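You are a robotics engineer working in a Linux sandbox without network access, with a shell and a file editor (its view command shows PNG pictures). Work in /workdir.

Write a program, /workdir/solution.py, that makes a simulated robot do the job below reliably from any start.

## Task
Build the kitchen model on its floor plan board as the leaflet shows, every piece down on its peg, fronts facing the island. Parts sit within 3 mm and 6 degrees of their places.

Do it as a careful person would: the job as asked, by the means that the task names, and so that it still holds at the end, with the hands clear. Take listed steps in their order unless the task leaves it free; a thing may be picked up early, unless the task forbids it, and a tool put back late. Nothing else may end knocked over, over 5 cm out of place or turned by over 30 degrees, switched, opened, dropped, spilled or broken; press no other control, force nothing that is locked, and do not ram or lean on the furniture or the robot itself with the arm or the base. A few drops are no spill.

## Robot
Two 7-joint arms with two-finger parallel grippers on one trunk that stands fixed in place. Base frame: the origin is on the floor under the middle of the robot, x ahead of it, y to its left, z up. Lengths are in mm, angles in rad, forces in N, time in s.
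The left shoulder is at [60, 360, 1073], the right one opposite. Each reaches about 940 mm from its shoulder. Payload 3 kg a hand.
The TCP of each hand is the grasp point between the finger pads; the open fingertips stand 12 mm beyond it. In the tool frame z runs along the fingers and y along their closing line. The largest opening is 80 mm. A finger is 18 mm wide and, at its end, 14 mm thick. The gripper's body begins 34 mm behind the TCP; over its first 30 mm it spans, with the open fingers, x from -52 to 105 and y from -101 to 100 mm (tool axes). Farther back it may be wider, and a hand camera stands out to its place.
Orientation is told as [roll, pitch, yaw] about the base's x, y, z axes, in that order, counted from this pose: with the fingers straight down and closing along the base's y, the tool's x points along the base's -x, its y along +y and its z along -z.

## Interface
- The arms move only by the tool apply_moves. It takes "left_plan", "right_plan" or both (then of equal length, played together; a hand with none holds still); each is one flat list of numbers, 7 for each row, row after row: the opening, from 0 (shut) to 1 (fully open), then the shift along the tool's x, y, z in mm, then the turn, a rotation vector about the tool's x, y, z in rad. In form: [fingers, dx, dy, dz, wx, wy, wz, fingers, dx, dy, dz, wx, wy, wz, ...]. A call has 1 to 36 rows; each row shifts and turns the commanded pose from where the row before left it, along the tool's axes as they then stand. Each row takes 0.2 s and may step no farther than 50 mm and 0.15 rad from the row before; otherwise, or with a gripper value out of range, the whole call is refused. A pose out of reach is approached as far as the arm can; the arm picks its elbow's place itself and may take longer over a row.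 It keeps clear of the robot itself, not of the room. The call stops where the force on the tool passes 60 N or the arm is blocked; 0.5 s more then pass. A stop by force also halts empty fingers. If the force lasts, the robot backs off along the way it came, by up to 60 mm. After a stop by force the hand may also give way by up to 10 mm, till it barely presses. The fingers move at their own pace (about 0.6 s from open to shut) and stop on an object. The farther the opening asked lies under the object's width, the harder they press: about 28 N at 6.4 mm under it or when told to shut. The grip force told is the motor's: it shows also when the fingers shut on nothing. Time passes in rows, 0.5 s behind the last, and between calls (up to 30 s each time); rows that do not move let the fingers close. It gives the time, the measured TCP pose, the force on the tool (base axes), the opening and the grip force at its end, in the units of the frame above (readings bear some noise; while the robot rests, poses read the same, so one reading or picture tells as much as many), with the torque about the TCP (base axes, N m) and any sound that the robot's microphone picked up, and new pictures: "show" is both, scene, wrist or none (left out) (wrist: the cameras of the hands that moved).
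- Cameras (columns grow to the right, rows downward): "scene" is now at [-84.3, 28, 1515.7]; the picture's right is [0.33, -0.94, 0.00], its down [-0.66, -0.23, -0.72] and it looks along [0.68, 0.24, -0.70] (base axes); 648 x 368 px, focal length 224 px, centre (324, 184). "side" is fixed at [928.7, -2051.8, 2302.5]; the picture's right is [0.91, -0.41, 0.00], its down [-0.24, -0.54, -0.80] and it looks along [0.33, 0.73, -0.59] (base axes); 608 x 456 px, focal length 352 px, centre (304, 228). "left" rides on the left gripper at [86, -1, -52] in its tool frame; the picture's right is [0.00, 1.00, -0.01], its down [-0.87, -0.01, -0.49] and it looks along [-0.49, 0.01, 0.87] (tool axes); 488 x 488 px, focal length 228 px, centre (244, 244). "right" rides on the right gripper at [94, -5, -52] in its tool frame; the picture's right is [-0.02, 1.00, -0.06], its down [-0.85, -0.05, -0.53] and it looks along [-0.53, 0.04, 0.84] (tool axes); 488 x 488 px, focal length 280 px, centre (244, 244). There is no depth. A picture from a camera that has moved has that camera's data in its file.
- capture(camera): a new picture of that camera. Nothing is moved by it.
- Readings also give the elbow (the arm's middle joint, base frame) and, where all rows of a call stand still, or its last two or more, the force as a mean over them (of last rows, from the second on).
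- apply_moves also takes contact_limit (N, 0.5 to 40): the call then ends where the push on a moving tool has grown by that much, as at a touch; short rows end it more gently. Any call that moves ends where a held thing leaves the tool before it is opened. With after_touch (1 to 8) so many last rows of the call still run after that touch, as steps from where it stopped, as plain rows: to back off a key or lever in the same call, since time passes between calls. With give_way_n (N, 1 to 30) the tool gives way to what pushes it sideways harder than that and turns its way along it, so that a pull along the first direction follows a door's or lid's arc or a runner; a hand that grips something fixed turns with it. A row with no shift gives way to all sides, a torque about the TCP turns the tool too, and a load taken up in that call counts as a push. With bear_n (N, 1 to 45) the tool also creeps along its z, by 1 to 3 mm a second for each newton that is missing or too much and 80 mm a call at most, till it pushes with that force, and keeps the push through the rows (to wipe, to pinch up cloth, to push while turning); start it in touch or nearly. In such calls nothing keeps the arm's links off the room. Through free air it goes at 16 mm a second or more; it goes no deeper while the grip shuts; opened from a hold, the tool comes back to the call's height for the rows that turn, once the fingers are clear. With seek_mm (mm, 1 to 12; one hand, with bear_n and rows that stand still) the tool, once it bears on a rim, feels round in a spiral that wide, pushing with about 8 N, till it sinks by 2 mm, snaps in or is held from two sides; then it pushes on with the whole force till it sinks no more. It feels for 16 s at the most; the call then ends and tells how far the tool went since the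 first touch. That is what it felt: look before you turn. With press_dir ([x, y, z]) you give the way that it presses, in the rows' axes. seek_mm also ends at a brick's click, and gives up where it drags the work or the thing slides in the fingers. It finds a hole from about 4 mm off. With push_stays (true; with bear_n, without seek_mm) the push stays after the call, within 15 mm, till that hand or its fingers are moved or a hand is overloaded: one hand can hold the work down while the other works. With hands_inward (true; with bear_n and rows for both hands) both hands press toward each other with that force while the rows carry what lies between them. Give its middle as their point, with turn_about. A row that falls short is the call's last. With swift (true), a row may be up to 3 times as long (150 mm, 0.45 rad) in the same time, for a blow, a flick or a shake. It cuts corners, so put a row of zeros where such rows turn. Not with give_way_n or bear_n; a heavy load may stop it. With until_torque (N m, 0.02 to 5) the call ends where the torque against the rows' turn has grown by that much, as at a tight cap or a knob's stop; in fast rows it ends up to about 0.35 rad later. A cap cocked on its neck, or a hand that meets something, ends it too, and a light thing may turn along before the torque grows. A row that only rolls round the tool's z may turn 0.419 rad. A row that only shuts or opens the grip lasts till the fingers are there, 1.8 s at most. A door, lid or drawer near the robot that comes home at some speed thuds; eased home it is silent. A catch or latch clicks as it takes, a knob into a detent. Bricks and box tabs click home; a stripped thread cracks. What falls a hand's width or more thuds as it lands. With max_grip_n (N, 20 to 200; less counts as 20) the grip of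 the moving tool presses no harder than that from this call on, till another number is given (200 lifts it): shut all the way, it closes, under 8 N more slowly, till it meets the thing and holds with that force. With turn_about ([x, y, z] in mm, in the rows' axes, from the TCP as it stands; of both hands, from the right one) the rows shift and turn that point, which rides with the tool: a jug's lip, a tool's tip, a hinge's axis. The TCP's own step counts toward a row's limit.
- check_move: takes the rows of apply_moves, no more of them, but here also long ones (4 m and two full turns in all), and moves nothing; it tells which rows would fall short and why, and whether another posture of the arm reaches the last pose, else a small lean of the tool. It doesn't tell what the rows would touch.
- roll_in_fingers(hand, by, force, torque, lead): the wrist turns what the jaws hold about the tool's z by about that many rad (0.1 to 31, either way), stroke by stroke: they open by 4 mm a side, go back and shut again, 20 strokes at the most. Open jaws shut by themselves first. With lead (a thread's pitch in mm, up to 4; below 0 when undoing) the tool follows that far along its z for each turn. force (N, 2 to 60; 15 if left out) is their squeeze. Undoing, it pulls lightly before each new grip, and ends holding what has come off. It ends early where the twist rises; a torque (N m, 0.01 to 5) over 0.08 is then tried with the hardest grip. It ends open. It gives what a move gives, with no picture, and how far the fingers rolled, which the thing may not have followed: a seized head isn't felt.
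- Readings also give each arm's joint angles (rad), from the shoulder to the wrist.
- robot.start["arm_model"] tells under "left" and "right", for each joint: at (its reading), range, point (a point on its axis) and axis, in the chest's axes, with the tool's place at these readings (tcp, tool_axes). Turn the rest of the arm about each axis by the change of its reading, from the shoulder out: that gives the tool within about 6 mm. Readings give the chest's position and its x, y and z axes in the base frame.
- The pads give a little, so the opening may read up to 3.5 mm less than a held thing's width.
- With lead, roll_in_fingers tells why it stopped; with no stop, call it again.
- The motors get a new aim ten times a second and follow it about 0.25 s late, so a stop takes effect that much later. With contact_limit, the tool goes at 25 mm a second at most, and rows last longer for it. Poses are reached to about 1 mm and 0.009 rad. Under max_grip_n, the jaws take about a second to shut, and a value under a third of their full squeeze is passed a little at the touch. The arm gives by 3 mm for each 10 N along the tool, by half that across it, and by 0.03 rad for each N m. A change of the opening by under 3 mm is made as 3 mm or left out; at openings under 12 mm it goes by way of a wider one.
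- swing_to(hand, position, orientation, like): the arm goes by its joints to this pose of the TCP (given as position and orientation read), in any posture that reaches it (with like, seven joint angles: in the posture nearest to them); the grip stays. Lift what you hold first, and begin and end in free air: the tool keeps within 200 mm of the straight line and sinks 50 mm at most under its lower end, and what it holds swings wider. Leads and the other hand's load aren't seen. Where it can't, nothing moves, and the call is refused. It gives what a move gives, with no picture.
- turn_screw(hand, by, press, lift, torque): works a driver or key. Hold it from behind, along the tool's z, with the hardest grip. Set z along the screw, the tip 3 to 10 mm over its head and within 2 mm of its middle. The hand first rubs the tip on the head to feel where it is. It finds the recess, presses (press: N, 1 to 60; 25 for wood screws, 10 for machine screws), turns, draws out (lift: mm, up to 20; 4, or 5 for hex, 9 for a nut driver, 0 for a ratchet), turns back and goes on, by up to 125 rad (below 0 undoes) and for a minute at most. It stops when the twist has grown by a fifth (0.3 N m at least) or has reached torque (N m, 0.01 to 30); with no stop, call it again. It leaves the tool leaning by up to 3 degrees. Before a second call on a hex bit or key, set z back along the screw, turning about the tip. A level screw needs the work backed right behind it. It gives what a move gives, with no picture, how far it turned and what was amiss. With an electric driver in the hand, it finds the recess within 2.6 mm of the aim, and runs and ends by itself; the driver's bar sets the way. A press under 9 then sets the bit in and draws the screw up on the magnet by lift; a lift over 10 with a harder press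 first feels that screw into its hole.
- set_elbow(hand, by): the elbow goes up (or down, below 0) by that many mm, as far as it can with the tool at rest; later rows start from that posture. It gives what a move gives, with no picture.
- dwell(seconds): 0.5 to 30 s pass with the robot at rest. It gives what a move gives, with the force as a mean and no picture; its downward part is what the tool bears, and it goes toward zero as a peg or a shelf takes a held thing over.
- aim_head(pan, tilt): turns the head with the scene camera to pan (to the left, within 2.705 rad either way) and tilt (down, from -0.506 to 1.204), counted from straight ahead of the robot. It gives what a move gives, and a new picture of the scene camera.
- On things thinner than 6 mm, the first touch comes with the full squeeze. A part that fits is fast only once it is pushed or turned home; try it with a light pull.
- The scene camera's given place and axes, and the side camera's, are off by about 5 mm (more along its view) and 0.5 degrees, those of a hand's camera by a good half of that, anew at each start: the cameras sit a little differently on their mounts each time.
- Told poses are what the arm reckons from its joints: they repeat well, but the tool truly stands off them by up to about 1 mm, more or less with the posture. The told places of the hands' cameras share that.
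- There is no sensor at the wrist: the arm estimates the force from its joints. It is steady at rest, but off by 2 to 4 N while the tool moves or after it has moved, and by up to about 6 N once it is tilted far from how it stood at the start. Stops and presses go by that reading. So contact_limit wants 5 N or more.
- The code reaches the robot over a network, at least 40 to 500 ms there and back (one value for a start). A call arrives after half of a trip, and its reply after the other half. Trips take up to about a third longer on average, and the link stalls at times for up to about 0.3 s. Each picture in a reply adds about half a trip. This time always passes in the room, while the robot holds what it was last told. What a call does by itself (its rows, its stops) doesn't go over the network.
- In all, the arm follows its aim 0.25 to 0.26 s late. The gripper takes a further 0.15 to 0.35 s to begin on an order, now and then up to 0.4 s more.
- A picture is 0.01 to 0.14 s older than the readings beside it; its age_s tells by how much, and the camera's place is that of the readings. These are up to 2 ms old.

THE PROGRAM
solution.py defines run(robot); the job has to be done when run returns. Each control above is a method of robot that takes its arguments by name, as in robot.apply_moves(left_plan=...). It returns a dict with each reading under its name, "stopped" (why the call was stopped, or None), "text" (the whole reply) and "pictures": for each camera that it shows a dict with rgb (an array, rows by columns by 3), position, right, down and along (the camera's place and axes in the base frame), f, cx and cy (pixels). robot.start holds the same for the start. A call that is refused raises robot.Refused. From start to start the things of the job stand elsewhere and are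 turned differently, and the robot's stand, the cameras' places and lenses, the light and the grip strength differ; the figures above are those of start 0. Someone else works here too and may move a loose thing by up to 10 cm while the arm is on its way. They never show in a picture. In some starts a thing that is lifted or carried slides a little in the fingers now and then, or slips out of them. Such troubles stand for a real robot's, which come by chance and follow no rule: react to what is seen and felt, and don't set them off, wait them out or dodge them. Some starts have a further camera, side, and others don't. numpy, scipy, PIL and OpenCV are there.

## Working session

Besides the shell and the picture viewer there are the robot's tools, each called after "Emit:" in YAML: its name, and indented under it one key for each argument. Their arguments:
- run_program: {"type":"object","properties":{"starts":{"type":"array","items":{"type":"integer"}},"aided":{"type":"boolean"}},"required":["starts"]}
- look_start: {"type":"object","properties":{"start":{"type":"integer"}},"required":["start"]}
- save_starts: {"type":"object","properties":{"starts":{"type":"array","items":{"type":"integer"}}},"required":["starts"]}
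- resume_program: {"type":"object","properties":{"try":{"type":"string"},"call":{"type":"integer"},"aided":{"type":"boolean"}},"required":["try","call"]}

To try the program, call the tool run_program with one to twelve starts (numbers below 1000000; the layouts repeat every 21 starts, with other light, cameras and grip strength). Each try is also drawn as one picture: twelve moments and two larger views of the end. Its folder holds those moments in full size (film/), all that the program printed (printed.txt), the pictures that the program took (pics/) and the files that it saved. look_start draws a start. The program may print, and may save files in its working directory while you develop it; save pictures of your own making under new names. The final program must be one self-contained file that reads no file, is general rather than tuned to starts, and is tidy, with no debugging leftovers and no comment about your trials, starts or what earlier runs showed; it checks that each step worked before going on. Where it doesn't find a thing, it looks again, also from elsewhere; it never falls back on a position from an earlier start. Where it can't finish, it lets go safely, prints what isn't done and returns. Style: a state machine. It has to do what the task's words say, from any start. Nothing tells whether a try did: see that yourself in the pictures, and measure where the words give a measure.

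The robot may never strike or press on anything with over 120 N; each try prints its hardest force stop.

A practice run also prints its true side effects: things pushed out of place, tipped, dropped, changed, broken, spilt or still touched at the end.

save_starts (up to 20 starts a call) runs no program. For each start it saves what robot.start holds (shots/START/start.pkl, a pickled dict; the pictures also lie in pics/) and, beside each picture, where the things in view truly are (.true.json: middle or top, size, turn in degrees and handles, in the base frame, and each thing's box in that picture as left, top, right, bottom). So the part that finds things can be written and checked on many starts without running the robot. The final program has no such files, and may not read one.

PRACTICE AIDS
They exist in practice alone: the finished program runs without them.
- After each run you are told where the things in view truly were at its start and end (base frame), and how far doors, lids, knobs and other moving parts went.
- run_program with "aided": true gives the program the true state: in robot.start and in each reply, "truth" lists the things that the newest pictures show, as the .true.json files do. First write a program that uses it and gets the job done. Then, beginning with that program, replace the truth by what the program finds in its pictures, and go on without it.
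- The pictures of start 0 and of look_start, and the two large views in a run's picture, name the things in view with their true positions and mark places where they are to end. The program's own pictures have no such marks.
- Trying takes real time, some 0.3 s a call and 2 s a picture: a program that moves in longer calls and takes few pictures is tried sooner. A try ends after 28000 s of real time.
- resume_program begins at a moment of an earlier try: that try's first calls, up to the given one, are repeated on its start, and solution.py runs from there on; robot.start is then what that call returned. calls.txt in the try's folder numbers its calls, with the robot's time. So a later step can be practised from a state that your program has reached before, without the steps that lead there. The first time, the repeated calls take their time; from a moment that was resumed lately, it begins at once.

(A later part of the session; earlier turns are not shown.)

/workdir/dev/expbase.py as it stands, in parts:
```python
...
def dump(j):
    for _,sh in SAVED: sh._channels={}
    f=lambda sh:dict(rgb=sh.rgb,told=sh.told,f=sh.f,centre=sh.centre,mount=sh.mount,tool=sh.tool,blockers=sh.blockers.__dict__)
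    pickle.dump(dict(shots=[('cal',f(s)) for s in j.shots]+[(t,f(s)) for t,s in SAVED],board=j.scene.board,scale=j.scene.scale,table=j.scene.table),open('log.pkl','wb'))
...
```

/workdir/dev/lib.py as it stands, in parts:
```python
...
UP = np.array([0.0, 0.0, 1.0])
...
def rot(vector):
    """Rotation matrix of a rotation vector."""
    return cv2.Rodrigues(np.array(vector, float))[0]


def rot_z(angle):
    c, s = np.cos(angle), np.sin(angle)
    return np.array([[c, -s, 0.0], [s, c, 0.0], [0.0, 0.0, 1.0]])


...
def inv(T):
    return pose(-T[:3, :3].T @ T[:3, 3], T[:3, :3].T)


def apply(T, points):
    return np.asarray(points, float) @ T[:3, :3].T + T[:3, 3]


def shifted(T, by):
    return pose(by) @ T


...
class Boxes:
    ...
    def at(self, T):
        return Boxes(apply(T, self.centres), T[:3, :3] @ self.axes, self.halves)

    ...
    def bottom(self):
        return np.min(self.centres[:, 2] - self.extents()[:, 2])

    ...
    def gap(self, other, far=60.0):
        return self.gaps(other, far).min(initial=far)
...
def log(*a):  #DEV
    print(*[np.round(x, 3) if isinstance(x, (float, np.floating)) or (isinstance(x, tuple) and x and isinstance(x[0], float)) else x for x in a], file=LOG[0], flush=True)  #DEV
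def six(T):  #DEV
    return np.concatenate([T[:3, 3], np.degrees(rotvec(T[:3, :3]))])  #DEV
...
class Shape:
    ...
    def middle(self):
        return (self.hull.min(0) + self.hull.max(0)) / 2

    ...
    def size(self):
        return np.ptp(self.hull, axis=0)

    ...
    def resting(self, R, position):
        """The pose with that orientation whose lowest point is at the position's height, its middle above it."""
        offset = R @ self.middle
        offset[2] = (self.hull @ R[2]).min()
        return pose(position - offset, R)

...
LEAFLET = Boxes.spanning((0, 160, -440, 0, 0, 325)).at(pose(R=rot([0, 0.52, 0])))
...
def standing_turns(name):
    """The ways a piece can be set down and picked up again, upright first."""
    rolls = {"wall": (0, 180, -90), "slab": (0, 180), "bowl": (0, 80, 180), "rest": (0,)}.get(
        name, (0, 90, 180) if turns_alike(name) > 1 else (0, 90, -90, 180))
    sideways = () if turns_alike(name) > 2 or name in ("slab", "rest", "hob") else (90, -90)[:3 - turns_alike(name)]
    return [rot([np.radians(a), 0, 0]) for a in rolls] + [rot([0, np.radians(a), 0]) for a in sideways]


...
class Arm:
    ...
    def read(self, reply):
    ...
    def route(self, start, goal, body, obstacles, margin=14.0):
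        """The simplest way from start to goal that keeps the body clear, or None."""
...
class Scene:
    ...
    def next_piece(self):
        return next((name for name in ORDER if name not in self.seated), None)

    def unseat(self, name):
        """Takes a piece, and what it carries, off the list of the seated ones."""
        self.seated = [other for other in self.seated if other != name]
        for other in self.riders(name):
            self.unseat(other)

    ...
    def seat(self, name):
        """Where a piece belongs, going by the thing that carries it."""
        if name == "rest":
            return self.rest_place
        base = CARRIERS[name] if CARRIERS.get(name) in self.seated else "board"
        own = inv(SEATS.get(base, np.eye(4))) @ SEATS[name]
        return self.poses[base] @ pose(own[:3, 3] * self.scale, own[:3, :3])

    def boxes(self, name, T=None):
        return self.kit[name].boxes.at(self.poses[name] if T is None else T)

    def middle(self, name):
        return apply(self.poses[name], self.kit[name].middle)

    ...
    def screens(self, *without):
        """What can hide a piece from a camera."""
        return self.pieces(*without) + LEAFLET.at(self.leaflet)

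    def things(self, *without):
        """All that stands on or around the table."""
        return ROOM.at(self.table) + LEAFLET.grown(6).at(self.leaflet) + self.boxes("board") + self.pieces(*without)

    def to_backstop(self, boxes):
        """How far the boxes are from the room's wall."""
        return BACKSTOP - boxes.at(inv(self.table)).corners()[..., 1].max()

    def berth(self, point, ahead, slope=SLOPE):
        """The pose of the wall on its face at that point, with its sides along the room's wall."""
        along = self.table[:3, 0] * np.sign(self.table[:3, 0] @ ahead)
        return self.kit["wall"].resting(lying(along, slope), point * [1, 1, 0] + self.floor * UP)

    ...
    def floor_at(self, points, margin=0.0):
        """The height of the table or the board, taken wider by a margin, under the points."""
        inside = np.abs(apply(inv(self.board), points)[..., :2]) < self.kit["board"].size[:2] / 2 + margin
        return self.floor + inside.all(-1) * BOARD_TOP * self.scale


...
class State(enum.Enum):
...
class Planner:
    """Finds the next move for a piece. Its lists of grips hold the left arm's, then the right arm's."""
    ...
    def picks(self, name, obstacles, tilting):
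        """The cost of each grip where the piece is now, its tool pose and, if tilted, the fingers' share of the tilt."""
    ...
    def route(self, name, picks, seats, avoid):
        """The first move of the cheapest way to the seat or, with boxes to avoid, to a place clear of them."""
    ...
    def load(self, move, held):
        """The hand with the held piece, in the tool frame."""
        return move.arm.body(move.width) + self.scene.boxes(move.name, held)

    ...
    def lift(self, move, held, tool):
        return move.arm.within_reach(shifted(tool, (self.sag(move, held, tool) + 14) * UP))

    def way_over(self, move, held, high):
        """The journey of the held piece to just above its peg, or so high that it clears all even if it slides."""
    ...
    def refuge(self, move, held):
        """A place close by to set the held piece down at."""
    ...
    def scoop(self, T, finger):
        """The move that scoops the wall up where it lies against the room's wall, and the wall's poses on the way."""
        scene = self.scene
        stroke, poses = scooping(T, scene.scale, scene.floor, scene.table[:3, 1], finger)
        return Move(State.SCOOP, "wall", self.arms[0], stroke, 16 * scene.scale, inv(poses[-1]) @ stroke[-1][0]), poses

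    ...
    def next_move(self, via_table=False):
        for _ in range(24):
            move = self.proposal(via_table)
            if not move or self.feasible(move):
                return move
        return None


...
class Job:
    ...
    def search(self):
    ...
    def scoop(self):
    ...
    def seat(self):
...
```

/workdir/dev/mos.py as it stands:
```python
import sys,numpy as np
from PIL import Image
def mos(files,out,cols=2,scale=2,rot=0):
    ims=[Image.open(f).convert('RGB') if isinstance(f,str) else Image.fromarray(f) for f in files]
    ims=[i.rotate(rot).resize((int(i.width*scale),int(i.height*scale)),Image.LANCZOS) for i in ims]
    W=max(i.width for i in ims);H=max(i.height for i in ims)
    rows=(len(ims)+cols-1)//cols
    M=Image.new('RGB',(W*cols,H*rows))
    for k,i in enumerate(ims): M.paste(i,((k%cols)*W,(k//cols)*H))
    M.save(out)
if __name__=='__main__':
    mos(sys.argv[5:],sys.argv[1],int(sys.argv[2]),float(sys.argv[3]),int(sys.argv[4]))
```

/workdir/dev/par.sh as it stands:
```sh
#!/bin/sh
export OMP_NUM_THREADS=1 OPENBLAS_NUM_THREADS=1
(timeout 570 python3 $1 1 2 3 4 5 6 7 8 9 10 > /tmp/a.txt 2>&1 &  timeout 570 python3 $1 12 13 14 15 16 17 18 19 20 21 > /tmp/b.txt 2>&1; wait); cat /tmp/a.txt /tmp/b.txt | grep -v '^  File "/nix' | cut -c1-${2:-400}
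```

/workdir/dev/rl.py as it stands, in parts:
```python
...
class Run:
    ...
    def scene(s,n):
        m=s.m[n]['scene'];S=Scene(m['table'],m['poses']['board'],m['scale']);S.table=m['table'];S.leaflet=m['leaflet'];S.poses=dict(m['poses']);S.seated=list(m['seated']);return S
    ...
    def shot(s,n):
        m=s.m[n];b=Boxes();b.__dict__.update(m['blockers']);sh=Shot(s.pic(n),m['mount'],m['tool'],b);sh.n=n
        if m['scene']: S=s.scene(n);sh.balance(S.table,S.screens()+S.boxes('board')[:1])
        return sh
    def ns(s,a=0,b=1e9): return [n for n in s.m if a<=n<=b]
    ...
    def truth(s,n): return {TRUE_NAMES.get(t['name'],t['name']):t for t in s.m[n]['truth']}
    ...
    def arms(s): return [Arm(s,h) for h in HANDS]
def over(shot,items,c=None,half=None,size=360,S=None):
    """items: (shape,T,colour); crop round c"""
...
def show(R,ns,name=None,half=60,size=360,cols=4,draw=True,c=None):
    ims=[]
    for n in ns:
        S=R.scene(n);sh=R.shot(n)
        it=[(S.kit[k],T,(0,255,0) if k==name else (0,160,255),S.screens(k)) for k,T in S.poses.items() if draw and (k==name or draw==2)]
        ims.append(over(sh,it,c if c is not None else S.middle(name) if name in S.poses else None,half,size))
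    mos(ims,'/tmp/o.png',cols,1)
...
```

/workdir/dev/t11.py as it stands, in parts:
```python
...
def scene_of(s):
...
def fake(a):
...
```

```bash
cd /workdir/dev; cat > t80.py <<'E'
from rl import *
R=Run('038_start131')
ims=[]
for n in [672,678,681,686,694,702]+R.ns(703,730)[:2]:
    sh=R.shot(n);c=apply(R.m[n]['tool'],(0,0,3))
    ims.append(over(sh,[],c,55 if n>702 else 32,400))
    t=R.truth(n).get('bowl')
    if t: print(n,apply(inv(R.m[n]['tool']),t['centre']),t)
mos(ims,'/tmp/o.png',4,1)
E
python3 t80.py; sed -n 690,706p ../runs/038_start131/calls.txt | cut -c1-200
```

```text
672 [-0.41  1.51  7.01] {'name': 'model bowl piece', 'centre': [771.0, 10.0, 740.0], 'size': [19.0, 19.0, 16.0], 'yaw': 100.0, 'tilt': 0, 'foot_top_z': [732.0, 748.0]}
678 [-1.8  -0.26  7.  ] {'name': 'model bowl piece', 'centre': [736.0, 213.0, 830.0], 'size': [19.0, 19.0, 16.0], 'yaw': 159.0, 'tilt': 1, 'foot_top_z': [822.0, 838.0]}
681 [-1.61  0.02  7.11] {'name': 'model bowl piece', 'centre': [736.0, 212.0, 814.0], 'size': [19.0, 19.0, 16.0], 'yaw': 160.0, 'tilt': 1, 'foot_top_z': [806.0, 822.0]}
686 [-1.64 -0.09  6.91] {'name': 'model bowl piece', 'centre': [737.0, 212.0, 813.0], 'size': [19.0, 19.0, 16.0], 'yaw': 161.0, 'tilt': 1, 'foot_top_z': [805.0, 821.0]}
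694 [-2.26 -0.56  7.41] {'name': 'model bowl piece', 'centre': [739.0, 211.0, 812.0], 'size': [19.0, 19.0, 16.0], 'yaw': 161.0, 'tilt': 1, 'foot_top_z': [804.0, 820.0]}
702 [-1.87 -8.57  8.03] {'name': 'model bowl piece', 'centre': [735.0, 205.0, 834.0], 'size': [19.0, 19.0, 16.0], 'yaw': 162.0, 'tilt': 1, 'foot_top_z': [826.0, 842.0]}
707 [ -1.73 -31.16   8.23] {'name': 'model bowl piece', 'centre': [673.0, 277.0, 927.0], 'size': [19.0, 19.0, 16.0], 'yaw': 149.0, 'tilt': 1, 'foot_top_z': [920.0, 935.0]}
710 [ -1.78 -30.42   8.08] {'name': 'model bowl piece', 'centre': [669.0, 109.0, 959.0], 'size': [19.0, 19.0, 16.0], 'yaw': 141.0, 'tilt': 27, 'foot_top_z': [946.0, 972.0]}
690 1297.1 s apply_moves
691 1299.3 s apply_moves
692 1301.6 s apply_moves
693 1303.2 s apply_moves
694 1303.7 s capture
695 1305.1 s apply_moves
696 1306.2 s apply_moves
697 1307.3 s apply_moves
698 1308.5 s apply_moves
699 1311.0 s apply_moves
700 1312.5 s apply_moves
701 1314.5 s apply_moves
702 1314.9 s capture
703 1316.5 s apply_moves
704 1317.2 s check_move
705 1319.6 s apply_moves
706 1320.8 s apply_moves
```

View /tmp/o.png

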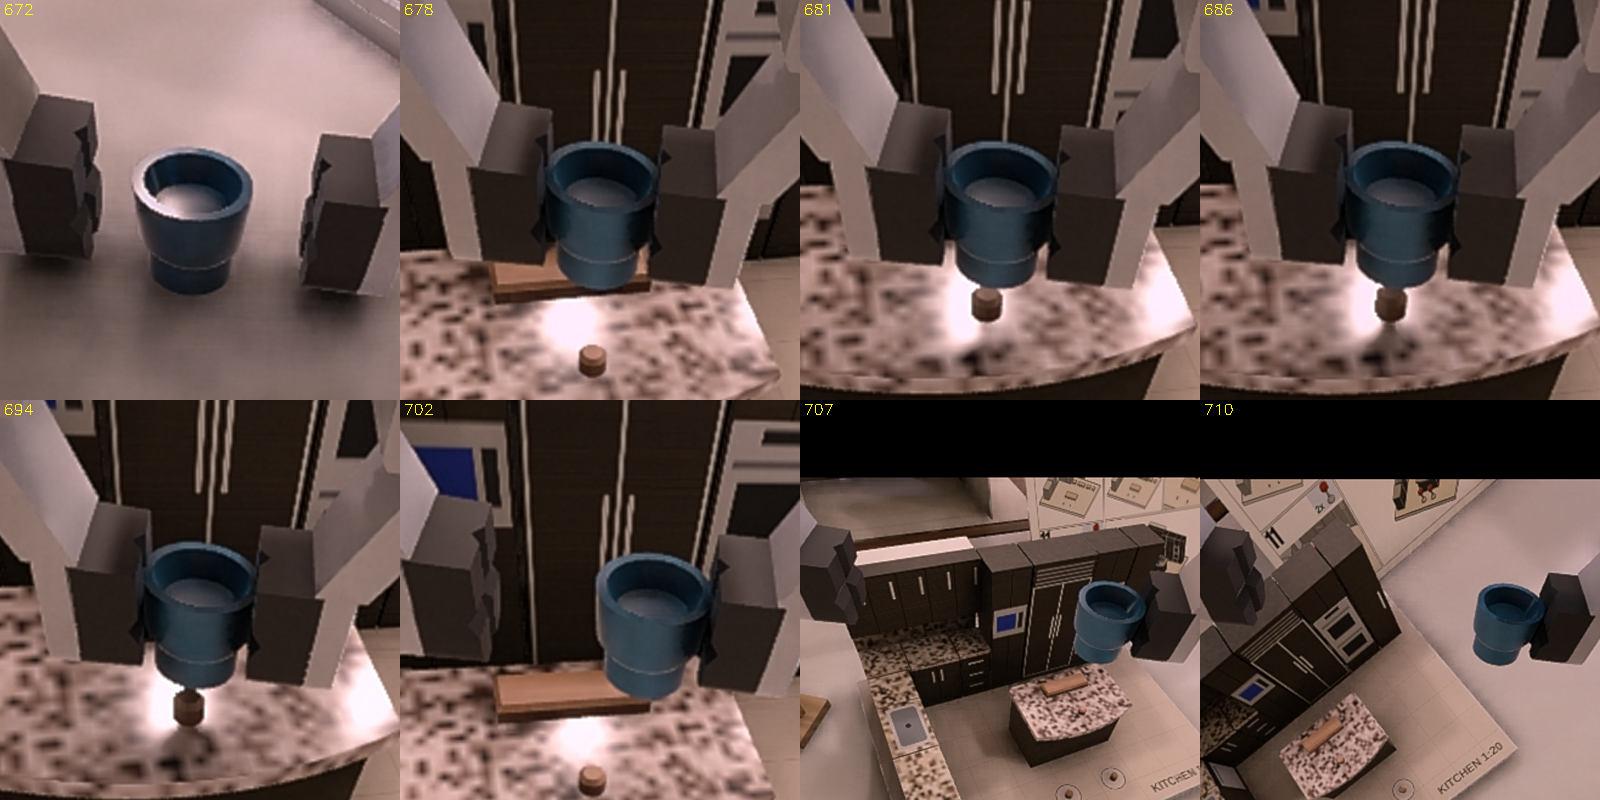

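```bash
cd /workdir/dev; grep -n "pic " ../runs/038_start135/log.txt | awk -F: '$1>815 && $1<860'; cat lay.py | head -30; cat > t81.py <<'E'
from rl import *
import t11
R=Run('038_start135');n=[n for n in R.ns(700) if 'bowl' in R.m[n]['scene']['poses']][0];print(n)
S=R.scene(n);arms=R.arms()
for x in arms: t11.fake(x)
P=Planner(S,arms)
print('table frame',apply(inv(S.table),S.middle('bowl')),'leaflet frame',apply(inv(S.leaflet),S.middle('bowl')),six(inv(S.table)@S.leaflet))
for k in S.poses: print(k,S.middle(k).round(),k in S.seated)
print(np.isfinite(P.picks('bowl',S.things('bowl'),False)[0]).sum(),np.isfinite(P.picks('bowl',S.things('bowl'),True)[0]).sum())
show(R,R.ns(n,n+40)[:6],'bowl',200,500,3,False)
E
python3 t81.py
```

```text
818:  pic 693 left
826:  pic 698 left
827:  pic 701 left
828:  pic 704 left
829:  pic 707 left
830:  pic 710 left
831:  pic 713 left
832:  pic 716 left
835:  pic 721 left
from ds import *
def top(P,table,B,sc,k=0.5,extra=()):
    im=np.full((int(760*k),int(1200*k),3),255,np.uint8)
    px=lambda p:np.int32(np.round(np.stack([(800-p[...,1])*k,(1100-p[...,0])*k],-1)))
    def bx(b,c,th=1):
        for cs in b.corners(): 
            h=cv2.convexHull(px(cs))
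            cv2.polylines(im,[h],True,c,1) if th>0 else cv2.fillConvexPoly(im,h,c)
    bx(TABLE.boxes.at(table),(0,0,0));bx(BOARD.boxes.scaled(sc).at(B),(200,150,50))
    for n,T in P.items():
        if n not in SHAPES: continue
        b=SHAPES[n].boxes.scaled(sc).at(T);h=b.top()-B[2,3]
        bx(b,(255,0,0) if h>80 else (60,60,60) if h>30 else (0,160,255),-1)
        cv2.putText(im,n[:3],tuple(map(int,px(T[:3,3])+[8,-8])),0,.35,(0,0,200))
    for b,c in extra: bx(b,c)
    return im
if __name__=='__main__':
    from mos import mos
    ims=[]
    for s in [int(x) for x in sys.argv[1:]]:
        d=calibrated(s);P=true_poses(d['truth'].values(),d['scale'])
        im=top(P,TT[s],d['board'],d['scale']);cv2.putText(im,str(s),(5,20),0,.7,(0,0,0));ims.append(im)
    mos(ims,'/tmp/lay.png',3,1)
1074
table frame [  63.28 -209.9     8.05] leaflet frame [ -19.72 -173.9     8.05] [ 83. -36.   0.   0.   0.   0.]
board [507.  48. 758.] False
wall [590. 136. 815.] True
island [492.  34. 780.] True
slab [488.  33. 805.] True
hob [ 555. -373.  749.] False
left stool [337. 303. 764.] False
right stool [395. 336. 764.] False
rest [611. 300. 757.] False
corner [568. 171. 782.] True
narrow cabinet [573. 131. 782.] True
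drawers [577.  96. 782.] True
dishwasher [536. 168. 782.] True
sink [496. 164. 782.] True
wide cabinet [442. 158. 782.] True
microwave [580.  65. 815.] True
fridge [585.  20. 815.] True
pantry [593. -61. 815.] True
oven [590. -28. 815.] True
bowl [ 644. -156.  752.] False
0 0
```

View /tmp/o.png

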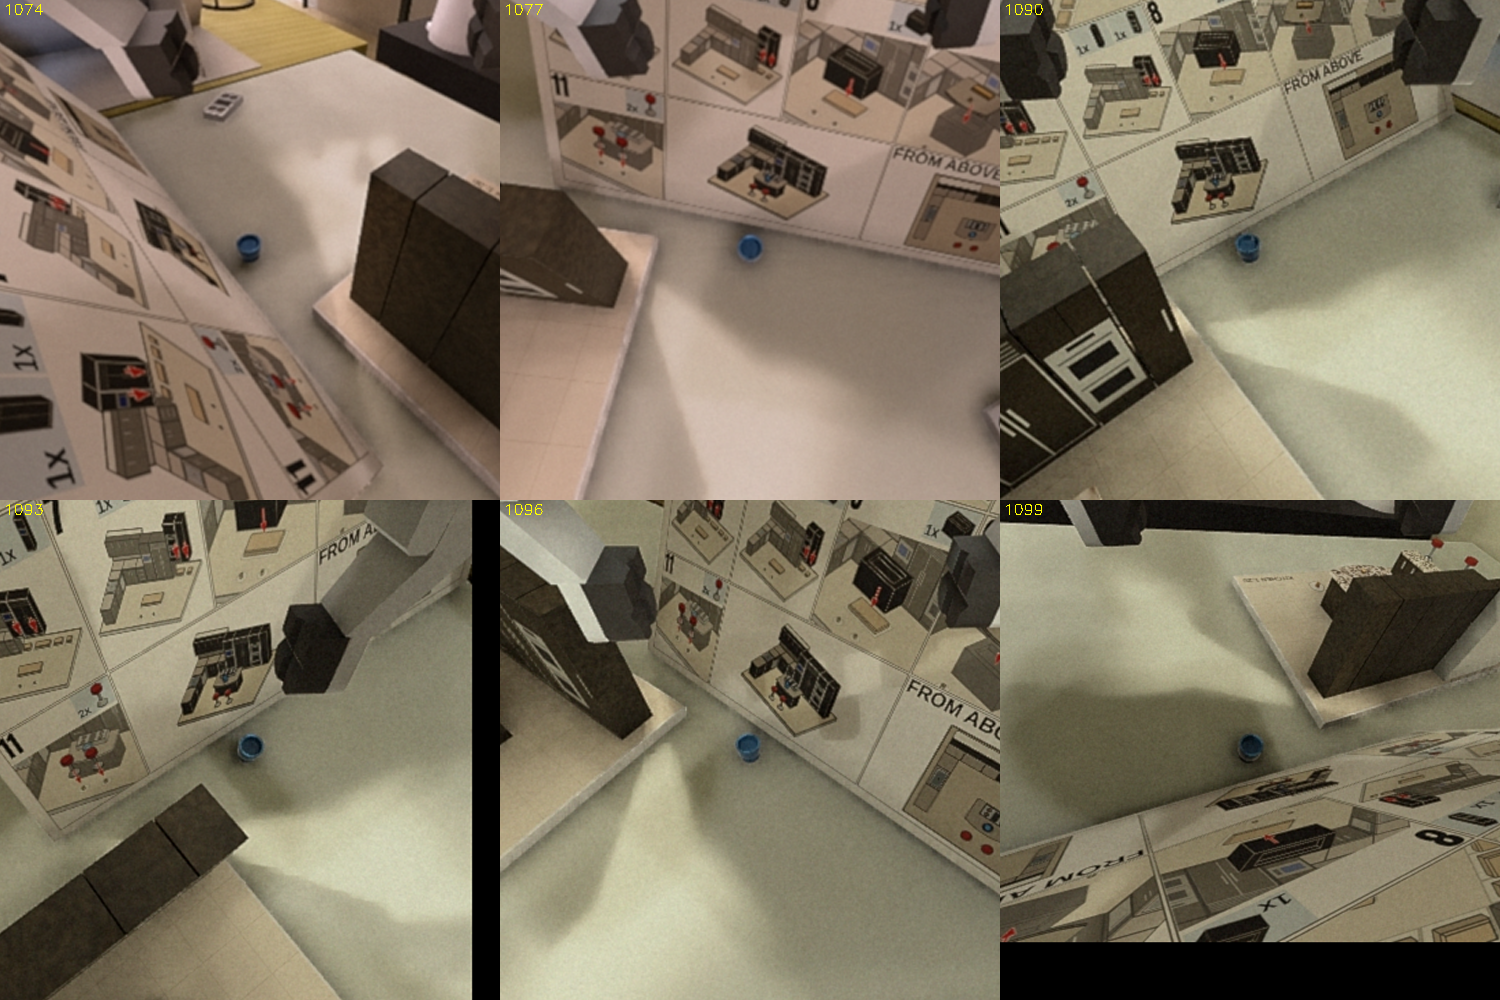

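```bash
cd /workdir/dev; cat t35.py; cat t11.py; cat p3.sh; grep -c "isn't at the fingers" ../runs/0[23]*_start*/printed.txt | grep -v ":0" | tr '\n' ' '
```

```text
"""random fallen pieces: can the planner get them to their pegs?"""
from t11 import *
def case(i):
    rng=np.random.default_rng(i);s=[k for k in range(1,22) if k!=11][i%20];S,arms=scene_of(s)
    k=rng.integers(17);name=ORDER[k]
    for n in ORDER[:k]: S.poses[n]=S.seat(n);S.seated.append(n)
    sh=S.kit[name];turns=standing_turns(name)+([rot([np.radians(78),0,0])] if name=='wall' else [])
    for _ in range(999):
        u=rng.uniform(0,.4);p=S.middle(name)*(1-u)+u*S.seat(name)[:3,3]+rng.normal(0,55,3);p[2]=S.floor_at(p)
        q=apply(inv(S.table),p)
        if abs(q[0])>298 or abs(q[1])>476: continue
        T=sh.resting(rot_z(rng.uniform(0,7))@turns[rng.integers(len(turns))],p)
        for dz in (0,5.6*S.scale) if p[2]>S.floor+1 else (0,):
            T=shifted(T,dz*UP);b=sh.boxes.at(T)
            if b.gap(S.screens(name)+S.boxes('board'))>-.01 and S.to_backstop(b)>0: S.poses[name]=T;return s,S,arms,name,q
def solve(S,arms,name):
    P=Planner(S,arms);out=[]
    for k in range(8):
        m=P.next_move()
        if not m: return out+['FAIL']
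        if m.grip is None: return out+['slide']
        if m.target is None: return out+['ok']
        if m.settles:
            T=m.target;sh=S.kit[name];up=T[2,:3];out.append('S%d'%np.degrees(np.arccos(min(1,up[2]))))
            cands=[(R@a[:3,:3])[2] for R in standing_turns(name) for a in P.grips[name].alike];u=max(cands,key=lambda u:u@up)
            R=Rotation.align_vectors([UP],[T[:3,:3]@u])[0].as_matrix()@T[:3,:3];p=apply(T,sh.middle);p[2]=S.floor_at(p)
            S.poses[name]=sh.resting(R,p);continue
        out.append(m.name[:4]+'~'*(len(m.stroke)>1));S.poses[m.name]=m.target
    return out+['LOOP']
if __name__=='__main__':
    LOG[0]=open('/dev/null','w');t0=time.time();C=collections.Counter()
    for i in eval(sys.argv[1]):
        if time.time()-t0>520: break
        s,S,arms,name,q=case(i);T=S.poses[name];wall=S.to_backstop(S.boxes(name));near=min((S.boxes(name).gap(S.boxes(n)),n) for n in S.poses if n!=name);t=time.time()
        try: out=solve(S,arms,name)
        except Exception as e: out=['CRASH '+repr(e)]
        C[out[-1]]+=1
        if out[-1] not in('ok','slide') or len(sys.argv)>2: print(i,'L',s,name,T[:3,3].round(),'tbl',q[:2].round(),'up',T[2,:3].round(),'wall',round(wall),'near',round(near[0]),near[1],out,round(time.time()-t),flush=True)
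    print(i,dict(C))
from ds import *
def scene_of(s):
    d=load(s);B,sc,m=pickle.load(open(f'/workdir/data/cal{s}.pkl','rb'))
    S=Scene(TT[s],B,sc);S.poses=pickle.load(open(f'/workdir/data/poses{s}.pkl','rb'));S.leaflet=pickle.load(open(f'/workdir/data/leaf{s}.pkl','rb'))
    for n,T in true_poses(d['truth'].values(),sc).items():
        if n in ORDER[:-2] or n=='rest': T[2,3]=S.floor;S.poses[n]=T
    arms=[Arm(Rb(d),h) for h in HANDS]
    for a in arms:
        q=np.array([0,-0.87,0,2.13,0,1.89,0.]);a.joints=a.track(q,a.sweep(a.chain(q)[0],a.home),Boxes())[-1];a.aim=a.tool=a.home
    return S,arms
N=collections.Counter()
def fake(a):
    def follow(ws,*k,**kw):
        for w in ws:
            for t in a.sweep(a.aim,w):
                q=a.solve(a.joints,t)
                if q is None: N['limit']+=1
                else: a.joints=q
            a.aim=a.tool=w
        return True
    def tp(q): N['swings']+=int(np.ceil(np.abs(q-a.joints).max()/.4-.15));a.joints=q
    a.follow=follow;a.take_posture=tp;a.confirms=lambda w:True
if __name__=='__main__':
  LOG[0]=open('/tmp/t11_%s.log'%sys.argv[1],'w')
  for s in [int(x) for x in sys.argv[1:]]:
    S,arms=scene_of(s);P=Planner(S,arms);L=Lookout(S,arms);L.shoot=lambda a:0;out=[];t=time.time();log('=====',s);N.clear();WHY.clear()
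    for a in arms: fake(a)
    v=L.visit
    def visit(*a): ok=v(*a);N['visit',ok]+=1;return ok
    L.visit=visit;L.look_over()
    for k in range(45):
        if len(S.seated)==17: break
        n=ORDER[len(S.seated)]
        m=P.next_move()
        out+=['x']*len(P.setbacks);P.setbacks=[]
        if not m: out.append(n.upper()+'!!');S.poses[n]=S.seat(n);S.seated.append(n);continue
        a=m.arm
        try:
            L.make_way_for(a);a.travel(P.way_in(m));a.follow(m.tools)
            if m.action is State.SHOVE:
                T=S.poses['wall'];S.poses['wall']=S.berth(S.middle('wall')+S.to_backstop(S.boxes('wall'))*S.table[:3,1],T[:3,2]);m=P.scoop(S.poses['wall'],np.sign(m.tool[2,1]))[0];a.follow(m.tools)
            if m.grip is not None:
                h=inv(m.grip);a.follow([P.lift(m,h,a.aim)])
                if m.turn is None: a.follow([shifted(a.aim,-50*S.table[:3,1])]);m.target=P.refuge(m,h)
                a.travel(P.way_over(m,h,True));a.follow([P.goal(m,h)])
        except Trouble as e: out.append('[%s]'%e)
        a.follow([a.within_reach(shifted(a.aim,max(0,S.rise_to_clear(a.body(80).at(a.aim)))*UP))])
        if m.grip is None:
            w=m.way[-1];p=apply(w,S.kit['wall'].middle)*[1,1,0]+S.floor*UP
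            S.poses['wall']=S.berth(p,w[:3,2]);out.append('SLIDE');continue
        tl=len(m.stroke)>1
        if m.target is None: S.poses[n]=S.seat(n);S.seated.append(n);out+=[n[:4]+'~']*int(tl)
        else: S.poses[m.name]=m.target;out.append(m.name[:4]+'~'*int(tl)+('' if m.name==n else '<'+n[:3]))
    print(s,k,round(time.time()-t),' '.join(out),dict(N),{int(k):v for k,v in WHY.items()},flush=True)
export OMP_NUM_THREADS=1 OPENBLAS_NUM_THREADS=1
(timeout 575 python3 $1 "$2" $4 > /tmp/a.txt 2>&1 &  timeout 575 python3 $1 "$3" $4 > /tmp/b.txt 2>&1; wait); cat /tmp/a.txt /tmp/b.txt | sed 's/  */ /g' | cut -c1-220
../runs/020_start45/printed.txt:1 ../runs/020_start46/printed.txt:1 ../runs/024_start73/printed.txt:1 ../runs/024_start75/printed.txt:1 ../runs/024_start77/printed.txt:1 ../runs/024_start78/printed.txt:1 ../runs/024_start80/printed.txt:1 ../runs/025_start82/printed.txt:1 ../runs/025_start84/printed.txt:1 ../runs/025_start86/printed.txt:1 ../runs/025_start89/printed.txt:1 ../runs/026_start112/printed.txt:1 ../runs/026_start113/printed.txt:1 ../runs/026_start115/printed.txt:1 ../runs/037_start123/printed.txt:1 ../runs/037_start125/printed.txt:1 ../runs/037_start126/printed.txt:1 ../runs/037_start127/printed.txt:1 ../runs/037_start128/printed.txt:1 ../runs/038_start130/printed.txt:1 ../runs/038_start134/printed.txt:1 ../runs/038_start135/printed.txt:1 ../runs/038_start136/printed.txt:1 
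```

```bash
cd /workdir/dev; cat > t82.py <<'E'
import glob,re,numpy as np
tot=0
for f in sorted(glob.glob('/workdir/runs/0[123]*_start*/log.txt')):
    L=open(f).read().split('\n');state='';cur='';t=0;ev=[]
    if not any('ERR' in l for l in L) or len(L)<300: continue
    tot+=1
    for l in L:
        if l.startswith('=='): state=l.split()[1];t=l.split('=')[-1]
        if l.startswith('move '): cur=re.match(r'move (.*?) (left|right) tool',l).group(1)
        m=re.match(r'  TRUE moved (.*?) \[(.*?)\] -> \[(.*?)\] (\S+) -> (\S+) tilt (\S+)',l)
        if m:
            a,b=[np.array(eval(m.group(i))) for i in (2,3)]
            d=np.linalg.norm(a-b)
            if abs(a[2]-b[2])<2 and d>25 and state in('REACH','GRASP','SEARCH','CALIBRATE') or (m.group(1)!=cur and d>25 and abs(a[2]-b[2])<2):
                if m.group(1) not in('wall','rest') or float(m.group(6))<5 and m.group(1)=='wall': ev.append(f'{m.group(1)}({cur==m.group(1)},{state},t={t},d={d:.0f},yaw={float(m.group(5))-float(m.group(4)):.0f})')
    if ev: print(f.split('/')[-2],*ev)
print(tot)
E
python3 t82.py | cut -c1-220
```

```text
012_start16 corner(True,SEARCH,t=329.4,d=85,yaw=-10)
014_start21 sink(True,GRASP,t=657.5,d=78,yaw=6)
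015_start13 board(False,TIP_UP,t=453.9,d=30,yaw=-1)
020_start45 island(True,GRASP,t=814.3,d=65,yaw=2)
020_start46 drawers(True,GRASP,t=550.2,d=91,yaw=-1)
022_start54 drawers(True,SEARCH,t=1505.1,d=58,yaw=-7)
024_start72 wide cabinet(True,SEARCH,t=950.2,d=92,yaw=-5) wide cabinet(True,SEARCH,t=1000.5,d=66,yaw=1) slab(True,SEARCH,t=1810.8,d=97,yaw=13)
024_start73 slab(True,GRASP,t=919.4,d=59,yaw=0)
024_start75 sink(True,GRASP,t=526.4,d=55,yaw=-3)
024_start77 bowl(True,GRASP,t=1669.8,d=66,yaw=0)
024_start78 narrow cabinet(True,GRASP,t=384.4,d=77,yaw=-2)
024_start80 narrow cabinet(True,GRASP,t=277.7,d=76,yaw=-5)
025_start82 drawers(True,GRASP,t=403.8,d=59,yaw=2)
025_start83 island(True,SEARCH,t=577.8,d=60,yaw=-3)
025_start84 corner(True,GRASP,t=215.8,d=51,yaw=-1)
025_start86 sink(True,GRASP,t=543.1,d=55,yaw=-2)
025_start89 drawers(True,GRASP,t=379.6,d=58,yaw=6)
037_start125 drawers(True,GRASP,t=410.9,d=85,yaw=0)
037_start126 hob(True,GRASP,t=2345.9,d=93,yaw=0)
037_start127 narrow cabinet(True,GRASP,t=358.7,d=95,yaw=0)
037_start128 corner(True,GRASP,t=225.9,d=69,yaw=2)
038_start130 sink(True,GRASP,t=589.8,d=59,yaw=4)
038_start134 corner(True,GRASP,t=270.2,d=76,yaw=0)
038_start135 bowl(True,GRASP,t=1022.1,d=93,yaw=-4)
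038_start136 corner(True,GRASP,t=319.9,d=83,yaw=0)
86
```

```bash
cd /workdir/dev; cat > t83.py <<'E'
"""cache the scenes before each move of each layout, with the carry path"""
from t11 import *
LOG[0]=open('/dev/null','w')
for s in [int(x) for x in sys.argv[1:]]:
    S,arms=scene_of(s);P=Planner(S,arms);out=[]
    for k in range(45):
        if len(S.seated)==17: break
        m=P.next_move();P.setbacks=[]
        if m.action is State.SHOVE:
            T=S.poses['wall'];S.poses['wall']=S.berth(S.middle('wall')+S.to_backstop(S.boxes('wall'))*S.table[:3,1],T[:3,2]);m=P.scoop(S.poses['wall'],np.sign(m.tool[2,1]))[0];m.target=P.refuge(m,inv(m.grip))
        if m.grip is None:
            w=m.way[-1];p=apply(w,S.kit['wall'].middle)*[1,1,0]+S.floor*UP
            S.poses['wall']=S.berth(p,w[:3,2]);continue
        h=inv(m.grip);j=P.way_over(m,h,True);st=P.lift(m,h,m.tool);way=m.arm.route(st,j.goal,j.body,j.obstacles+m.arm.other_arm) or []
        out.append(dict(poses=dict(S.poses),seated=list(S.seated),name=m.name,way=[t@h for t in [st]+way]))
        if m.target is None: S.poses[m.name]=S.seat(m.name);S.seated.append(m.name)
        else: S.poses[m.name]=m.target
    pickle.dump(out,open(f'/workdir/data/seq{s}.pkl','wb'));print(s,len(out),flush=True)
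E
sh par.sh t83.py | tr '\n' ';'
```

```text
1 24;2 25;3 21;4 22;5 25;6 21;7 21;8 22;9 22;10 19;12 21;13 23;14 24;15 21;16 20;17 18;18 22;19 23;20 21;21 26;
```

```bash
cd /workdir/dev; cat > t84.py <<'E'
"""where did real slip-outs happen and how did the piece land"""
import glob,re,numpy as np
for f in sorted(glob.glob('/workdir/runs/0[23]*_start*/log.txt')):
    L=open(f).read().split('\n')
    if not any('ERR' in l for l in L): continue
    for i,l in enumerate(L):
        if l.startswith('move '): mv=l
        if l.startswith('TROUBLE') and ('left the tool' in l or 'slipped out' in l) and 'INJECT' not in l:
            m=re.match(r'move (.*?) (left|right) tool \[(.*?)\].* to \[(.*?)\]',mv)
            if not m: continue
            n=m.group(1);a,b=[np.array(m.group(k).split(),float) for k in(3,4)]
            tm=[x for x in L[i:i+60] if x.startswith('  TRUE moved '+n)]
            e=[x for x in L[i:i+200] if x.startswith('  ERR '+n)]
            c=[x for x in L[i:i+200] if x.startswith('  certain? '+n)]
            p=np.array(re.search(r'\[(.*?)\]',c[0]).group(1).split(),float) if c else None
            print(f.split('/')[-2],l.split()[1],n,'d',round(np.linalg.norm((a-b)[:2])),p is not None and ('from pick %d to seat %d'%(np.linalg.norm(p[:2]-a[:2]),np.linalg.norm(p[:2]-b[:2]))),'tilt',e and e[0].split()[-1])
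E
python3 t84.py
```

```text
020_start43 CARRY narrow cabinet d 362 False tilt []
020_start47 CARRY fridge d 296 from pick 57 to seat 239 tilt []
020_start47 GRASP oven d 189 from pick 2 to seat 188 tilt 0
020_start47 CARRY oven d 189 from pick 2 to seat 188 tilt 0
020_start48 CARRY drawers d 415 from pick 56 to seat 437 tilt 90
020_start49 CARRY narrow cabinet d 284 from pick 279 to seat 19 tilt 29
020_start49 CARRY drawers d 227 False tilt []
020_start49 CARRY drawers d 227 False tilt []
022_start53 GRASP microwave d 265 from pick 1 to seat 266 tilt 0
022_start54 CARRY narrow cabinet d 483 from pick 468 to seat 192 tilt 90
024_start72 GRASP dishwasher d 325 from pick 3 to seat 321 tilt 0
024_start72 CARRY dishwasher d 322 from pick 32 to seat 302 tilt 80
024_start72 CARRY dishwasher d 80 from pick 30 to seat 75 tilt 112
024_start72 CARRY wide cabinet d 122 from pick 91 to seat 39 tilt 0
024_start72 CARRY wide cabinet d 138 from pick 65 to seat 99 tilt 90
024_start72 GRASP oven d 319 from pick 2 to seat 320 tilt 0
024_start72 CARRY slab d 314 from pick 109 to seat 204 tilt 0
024_start74 GRASP drawers d 105 from pick 8 to seat 101 tilt 90
024_start74 GRASP sink d 424 from pick 3 to seat 421 tilt 0
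024_start74 GRASP sink d 421 from pick 0 to seat 421 tilt 0
024_start78 GRASP wide cabinet d 425 from pick 0 to seat 424 tilt 0
024_start80 CARRY slab d 255 from pick 6 to seat 248 tilt 0
025_start83 CARRY island d 133 from pick 34 to seat 161 tilt 0
025_start86 CARRY left stool d 179 from pick 179 to seat 28 tilt 0
025_start87 CARRY pantry d 384 from pick 28 to seat 410 tilt 90
025_start88 CARRY narrow cabinet d 400 from pick 485 to seat 85 tilt 168
037_start120 CARRY drawers d 302 from pick 55 to seat 249 tilt 90
037_start120 GRASP wall d 110 from pick 8 to seat 101 tilt 0
037_start120 CARRY slab d 119 from pick 1 to seat 120 tilt 0
037_start124 GRASP microwave d 109 from pick 0 to seat 110 tilt 0
038_start129 CARRY oven d 158 from pick 125 to seat 72 tilt 99
038_start134 CARRY drawers d 341 from pick 15 to seat 329 tilt 90
038_start134 CARRY pantry d 295 from pick 352 to seat 69 tilt 90
038_start134 CARRY pantry d 192 from pick 101 to seat 112 tilt 90
038_start134 CARRY island d 181 from pick 91 to seat 91 tilt 0
038_start137 CARRY island d 230 from pick 121 to seat 118 tilt 0
038_start137 GRASP island d 141 from pick 34 to seat 119 tilt 0
038_start137 CARRY island d 141 from pick 112 to seat 30 tilt 10
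```

```bash
cd /workdir/dev; cat > t85.py <<'E'
"""moved (even numbers) or dropped (odd) pieces at any stage: can the planner get them to their pegs?"""
from t11 import *
LAY=[k for k in range(1,22) if k!=11];CACHE={}
def case(i):
    rng=np.random.default_rng(i);s=LAY[rng.integers(20)]
    if s not in CACHE: CACHE[s]=scene_of(s),pickle.load(open(f'/workdir/data/seq{s}.pkl','rb'))
    (S,arms),seq=CACHE[s];S=copy.copy(S);e=seq[rng.integers(len(seq))];S.poses=dict(e['poses']);S.seated=list(e['seated']);name=e['name'];sh=S.kit[name]
    turns=standing_turns(name)+([rot([np.radians(78),0,0])] if name=='wall' else [])
    for _ in range(999):
        if i%2==0:
            T=shifted(S.poses[name],rot_z(rng.uniform(0,7))@[rng.uniform(50,100),0,0]);p=apply(T,sh.middle);q=apply(inv(S.table),p);r=np.linalg.norm(sh.size[:2])/2
            if abs(q[0])>298-r or abs(q[1])>476-r or abs(S.floor_at(p)-sh.boxes.at(T).bottom())>2: continue
            b=sh.boxes.at(T)
            if b.gap(S.screens(name)+S.boxes('board')[int(S.floor_at(p)>S.floor+1):])>8 and (apply(inv(S.leaflet),p)[0]<0 or apply(inv(S.leaflet),p)[1]>0): S.poses[name]=T;return s,S,arms,name,q
            continue
        u=rng.uniform(0,1)*(1 if rng.random()<.6 else .2);p=e['way'][int(u*len(e['way']))][:3,3]+rng.normal(0,35,3);p[2]=S.floor_at(p)
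        q=apply(inv(S.table),p)
        if abs(q[0])>298 or abs(q[1])>476 or (apply(inv(S.leaflet),p)[0]>0 and apply(inv(S.leaflet),p)[1]<0): continue
        T=sh.resting(rot_z(rng.uniform(0,7))@turns[rng.integers(len(turns))],p)
        if sh.size[2]>80 and T[2,2]<-.5: continue
        for dz in (0,5.6*S.scale) if p[2]>S.floor+1 else (0,):
            T=shifted(T,dz*UP);b=sh.boxes.at(T)
            if b.gap(S.screens(name)+S.boxes('board'))>-.01 and S.to_backstop(b)>0: S.poses[name]=T;return s,S,arms,name,q
    return s,S,arms,name,q
def settle_down(S,P,m):
    T=m.target;name=m.name;sh=S.kit[name];up=T[2,:3]
    cands=[(R@a[:3,:3])[2] for R in standing_turns(name) for a in P.grips[name].alike];u=max(cands,key=lambda u:u@up)
    R=Rotation.align_vectors([UP],[T[:3,:3]@u])[0].as_matrix()@T[:3,:3];p=apply(T,sh.middle);p[2]=S.floor_at(p)
    S.poses[name]=sh.resting(R,p)
def solve(S,arms,name):
    P=Planner(S,arms);out=[];goal=S.next_piece()
    for k in range(14):
        m=P.next_move()
        if not m: return out+['FAIL']
        if m.action.name=='PUSH': out.append('P');S.poses[m.name]=m.target;continue
        if m.grip is None: return out+['slide']
        if m.name in S.seated: S.unseat(m.name);out.append('UN')
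        if m.target is None:
            if m.name==goal: return out+['ok']
            S.poses[m.name]=S.seat(m.name);S.seated.append(m.name);out.append('+');continue
        if m.settles: out.append('S%d'%np.degrees(np.arccos(min(1,m.target[2,2]))));settle_down(S,P,m);continue
        out.append(m.name[:4]+'~'*(len(m.stroke)>1));S.poses[m.name]=m.target
    return out+['LOOP']
if __name__=='__main__':
    LOG[0]=open('/dev/null','w');t0=time.time();C=collections.Counter()
    for i in eval(sys.argv[1]):
        s,S,arms,name,q=case(i);T=S.poses[name];wall=S.to_backstop(S.boxes(name));near=min((S.boxes(name).gap(S.boxes(n)),n) for n in S.poses if n not in(name,'board'));t=time.time()
        b=apply(inv(S.board),S.middle(name))/S.scale;lf=S.boxes(name).gap(LEAFLET.at(S.leaflet));ns=len(S.seated)
        try: out=solve(S,arms,name)
        except Exception as e: import traceback;out=[traceback.format_exc()[-300:],'CRASH']
        C['MD'[i%2]+out[-1]]+=1
        if out[-1] not in('ok','slide') or len(sys.argv)>2: print(i,'L',s,name,ns,T[:3,3].round(),'tbl',q[:2].round(),'brd',b[:2].round(),'up',T[2,:3].round(),'wall',round(wall),'leaf',round(lf),'near',round(near[0]),near[1],out,round(time.time()-t),flush=True)
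    print(i,dict(C),round(time.time()-t0))
E
cat > bg.sh <<'E'
#!/bin/sh
# bg.sh script rangeA rangeB [v]
export OMP_NUM_THREADS=1 OPENBLAS_NUM_THREADS=1
python3 $1 "$2" $4 > /tmp/a.txt 2>&1 &
python3 $1 "$3" $4 > /tmp/b.txt 2>&1; wait
cat /tmp/a.txt /tmp/b.txt | sed 's/  */ /g; s/\[ /[/g; s/\.\]/]/g; s/\. / /g' | cut -c1-220
E
sh bg.sh t85.py "range(0,300)" "range(300,600)"
```

```text
Still running in the background as job /tmp/bash_jobs.1000/f87346299cba (pid 30216).
```

```bash
cd /workdir/dev; sed -n 823,836p ../runs/038_start135/log.txt | cut -c1-200; sed -n 900,1225p ../runs/038_start135/log.txt | grep -v "^swing left .*\] \[ 1.88" | cut -c1-200 | head -40; grep -n -B3 -A6 "VIA (450, 190.0, 1040) 0 \[-0.49" ../runs/038_start135/log.txt | cut -c1-200
```

```text
TROUBLE GRASP the bowl isn't at the fingers
== RECOVER t=1029.7
== SEARCH t=1032.1
  pic 698 left
  pic 701 left
  pic 704 left
  pic 707 left
  pic 710 left
  pic 713 left
  pic 716 left
swing left [0.67 0.73 0.15 1.33 0.27 1.08 1.1 ] [0.66 0.72 0.15 1.33 0.28 1.07 1.09] [0.41 0.  ] t: 1056.8
swing left [ 0.85  0.72 -0.1   1.32  0.46  1.11  1.01] [ 0.83  0.72 -0.08  1.32  0.44  1.11  1.02] [0.46 0.  ] t: 1058.0
  pic 721 left
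look 500 8 0.787
no way False [ 417.03  -77.77 1016.25] [ 300.  340. 1400.] [ 1.88 -0.   -0.97  2.33 -0.41  0.52  1.82]
VIA (450, 190.0, 1040) 1 [ 1.88 -0.   -0.97  2.33 -0.41  0.52  1.82]
no way False [ 417.03  -77.77 1016.25] [ 450.  190. 1040.] [ 1.88 -0.   -0.97  2.33 -0.41  0.52  1.82]
VIA (450, 190.0, 1040) 0 [ 1.88 -0.   -0.97  2.33 -0.41  0.52  1.82]
no way False [ 417.03  -77.77 1016.25] [ 450.  190. 1040.] [ 1.88 -0.   -0.97  2.33 -0.41  0.52  1.82]
VIA (450, 340.0, 1040) 1 [ 1.88 -0.   -0.97  2.33 -0.41  0.52  1.82]
no way False [ 417.03  -77.77 1016.25] [ 450.  340. 1040.] [ 1.88 -0.   -0.97  2.33 -0.41  0.52  1.82]
VIA (450, 340.0, 1040) 0 [ 1.88 -0.   -0.97  2.33 -0.41  0.52  1.82]
no way False [ 417.03  -77.77 1016.25] [ 450.  340. 1040.] [ 1.88 -0.   -0.97  2.33 -0.41  0.52  1.82]
VIA (450, 60.0, 1040) 1 [ 1.88 -0.   -0.97  2.33 -0.41  0.52  1.82]
swing left [ 1.48 -0.15 -0.67  2.34 -0.27  0.74  1.28] [ 1.43 -0.11 -0.62  2.34 -0.23  0.73  1.25] [0.12 0.  ] t: 1881.6
swing left [ 1.13 -0.12 -0.33  2.34 -0.2   0.73  1.23] [ 1.19 -0.1  -0.39  2.34 -0.18  0.72  1.22] [0.3 0. ] t: 1883.0
swing left [ 0.78 -0.09  0.01  2.35 -0.13  0.72  1.18] [ 0.77 -0.09  0.03  2.35 -0.12  0.72  1.18] [0.8 0. ] t: 1884.3
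swing left [ 0.38 -0.15  0.27  2.31  0.06  0.97  0.62] [ 0.38 -0.14  0.27  2.31  0.05  0.96  0.62] [0.46 0.  ] t: 1887.1
swing left [ 0.02 -0.16  0.62  2.31  0.12  0.97  0.57] [ 0.05 -0.16  0.59  2.31  0.11  0.97  0.57] [0.3  0.01] t: 1888.4
TROUBLE CHOOSE no hand can get the bowl to its peg
== RECOVER t=1893.6
== SEARCH t=1893.6
swing left [-0.2  -0.76  0.12  1.86  0.09  2.04 -0.07] [-0.18 -0.76  0.11  1.85  0.08  2.04 -0.06] [0.32 0.  ] t: 1895.0
  pic 1074 left
  pic 1077 left
swing left [ 0.43  0.83  0.4   1.16 -0.05  1.11  0.93] [ 0.45  0.82  0.38  1.16 -0.04  1.1   0.92] [0.19 0.01] t: 1908.7
swing left [ 0.   -0.44  0.43  2.34  0.3   1.2   0.38] [ 0.02 -0.43  0.42  2.34  0.29  1.2   0.38] [0.43 0.  ] t: 1913.4
swing right [ 0.35 -0.77 -0.11  1.85 -0.09  2.05  0.23] [ 0.34 -0.75 -0.11  1.85 -0.08  2.04  0.23] [0.73 0.  ] t: 1919.1
swing right [ 0.05 -0.74  0.01  1.85  0.01  2.03  0.06] [ 0.05 -0.74  0.02  1.85  0.01  2.04  0.07] [0.67 0.  ] t: 1920.3
  pic 1090 right
  pic 1093 right
  pic 1096 right
  pic 1099 right
look 500 6 0.644
  review board 0.886 2634 [-0.89  0.76  0.    0.    0.   -0.12]
  refit pantry 6 1.023 1.049 [ 0.14  0.   -0.42  0.01 -0.08 -0.11]
  review pantry 1.023 [ 0.03 -0.05  0.   -0.    0.   -0.28] [-0.39 -0.51  0.   -0.    0.   -0.07]
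  refit bowl 6 0.77 0.723 [-0.14 -0.46 -0.73 -2.85  1.56  0.  ]
  review bowl 0.77 [0.58 0.45 0.   0.   0.   0.  ] False
[] []
547-swing left [ 0.21  0.01 -0.26  2.12 -0.23  1.08  1.62] [-0.49  0.01  0.44  2.12 -0.24  1.08  1.62] [0.52 0.  ] t: 700.0
548-no way False [ 586.42  418.63 1043.16] [652.52 436.78 898.16] [-0.49  0.01  0.44  2.12 -0.24  1.08  1.62]
549-  rehearsal fails legs 0
550:VIA (450, 190.0, 1040) 0 [-0.49  0.01  0.44  2.12 -0.24  1.08  1.62]
551-swing left [-0.17 -0.07  0.46  2.41 -0.18  0.93  2.05] [-0.18 -0.07  0.48  2.41 -0.18  0.93  2.05] [0.4 0. ] t: 705.9
552-swing left [-0.04  0.17  0.07  2.13 -0.3   0.96  2.04] [-0.1   0.16  0.14  2.13 -0.31  0.96  2.05] [0.15 0.  ] t: 708.9
553-swing left [ 0.22  0.16 -0.19  2.14 -0.25  0.95  2.01] [ 0.19  0.16 -0.16  2.14 -0.26  0.95  2.01] [0.61 0.  ] t: 710.0
554-  pic 486 left
555-sight fridge [-0.37 -0.28  0.    0.    0.    0.42] tool [-14.47  -0.1  -52.05   0.04  -0.13   0.56]
556-  ERR fridge [ 1.  -1.8  0.3] yaw -0.0 tilt 0.0 0
```

```bash
cd /workdir/dev; cat > t86.py <<'E'
import glob,re,numpy as np,sys
np.set_printoptions(precision=2,suppress=True,linewidth=200)
n=0
for f in sorted(glob.glob('/workdir/runs/%s_start*/log.txt'%sys.argv[1])):
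    last=None;c=0
    for l in open(f):
        if l.startswith('swing'):
            a,b=[np.array(x.split(),float) for x in re.findall(r'\[(.*?)\]',l)[:2]];n+=1
            if abs(a-b).max()>.2:
                c+=1
                if last is None or abs(last-b).max()>.1: print(f.split('/')[-2],l.split()[1],a,b,l.split()[-1])
                last=b
    if c: print('  count',c)
print(n)
E
python3 t86.py "03[78]"
```

```text
037_start123 right [-0.73  0.56  1.04  2.02 -0.45  0.74 -3.04] [-0.93  0.45  1.21  2.05 -0.34  0.65 -3.1 ] 1800.2
037_start123 right [-0.41  0.43  0.69  2.03 -0.19  0.71 -3.21] [-0.59  0.26  0.83  2.05  0.03  0.62 -3.35] 1801.7
  count 2
038_start130 left [ 0.32 -0.    0.07  2.7  -0.    0.45  0.51] [ 0.67 -0.01 -0.28  2.69 -0.01  0.45  0.51] 693.3
  count 3
038_start135 left [-0.14  0.01  0.09  2.12 -0.23  1.08  1.62] [-0.49  0.01  0.44  2.12 -0.24  1.08  1.62] 655.5
038_start135 left [ 1.53 -0.   -0.62  2.33 -0.41  0.52  1.82] [ 1.88 -0.   -0.98  2.33 -0.41  0.52  1.82] 1072.4
  count 362
858
```

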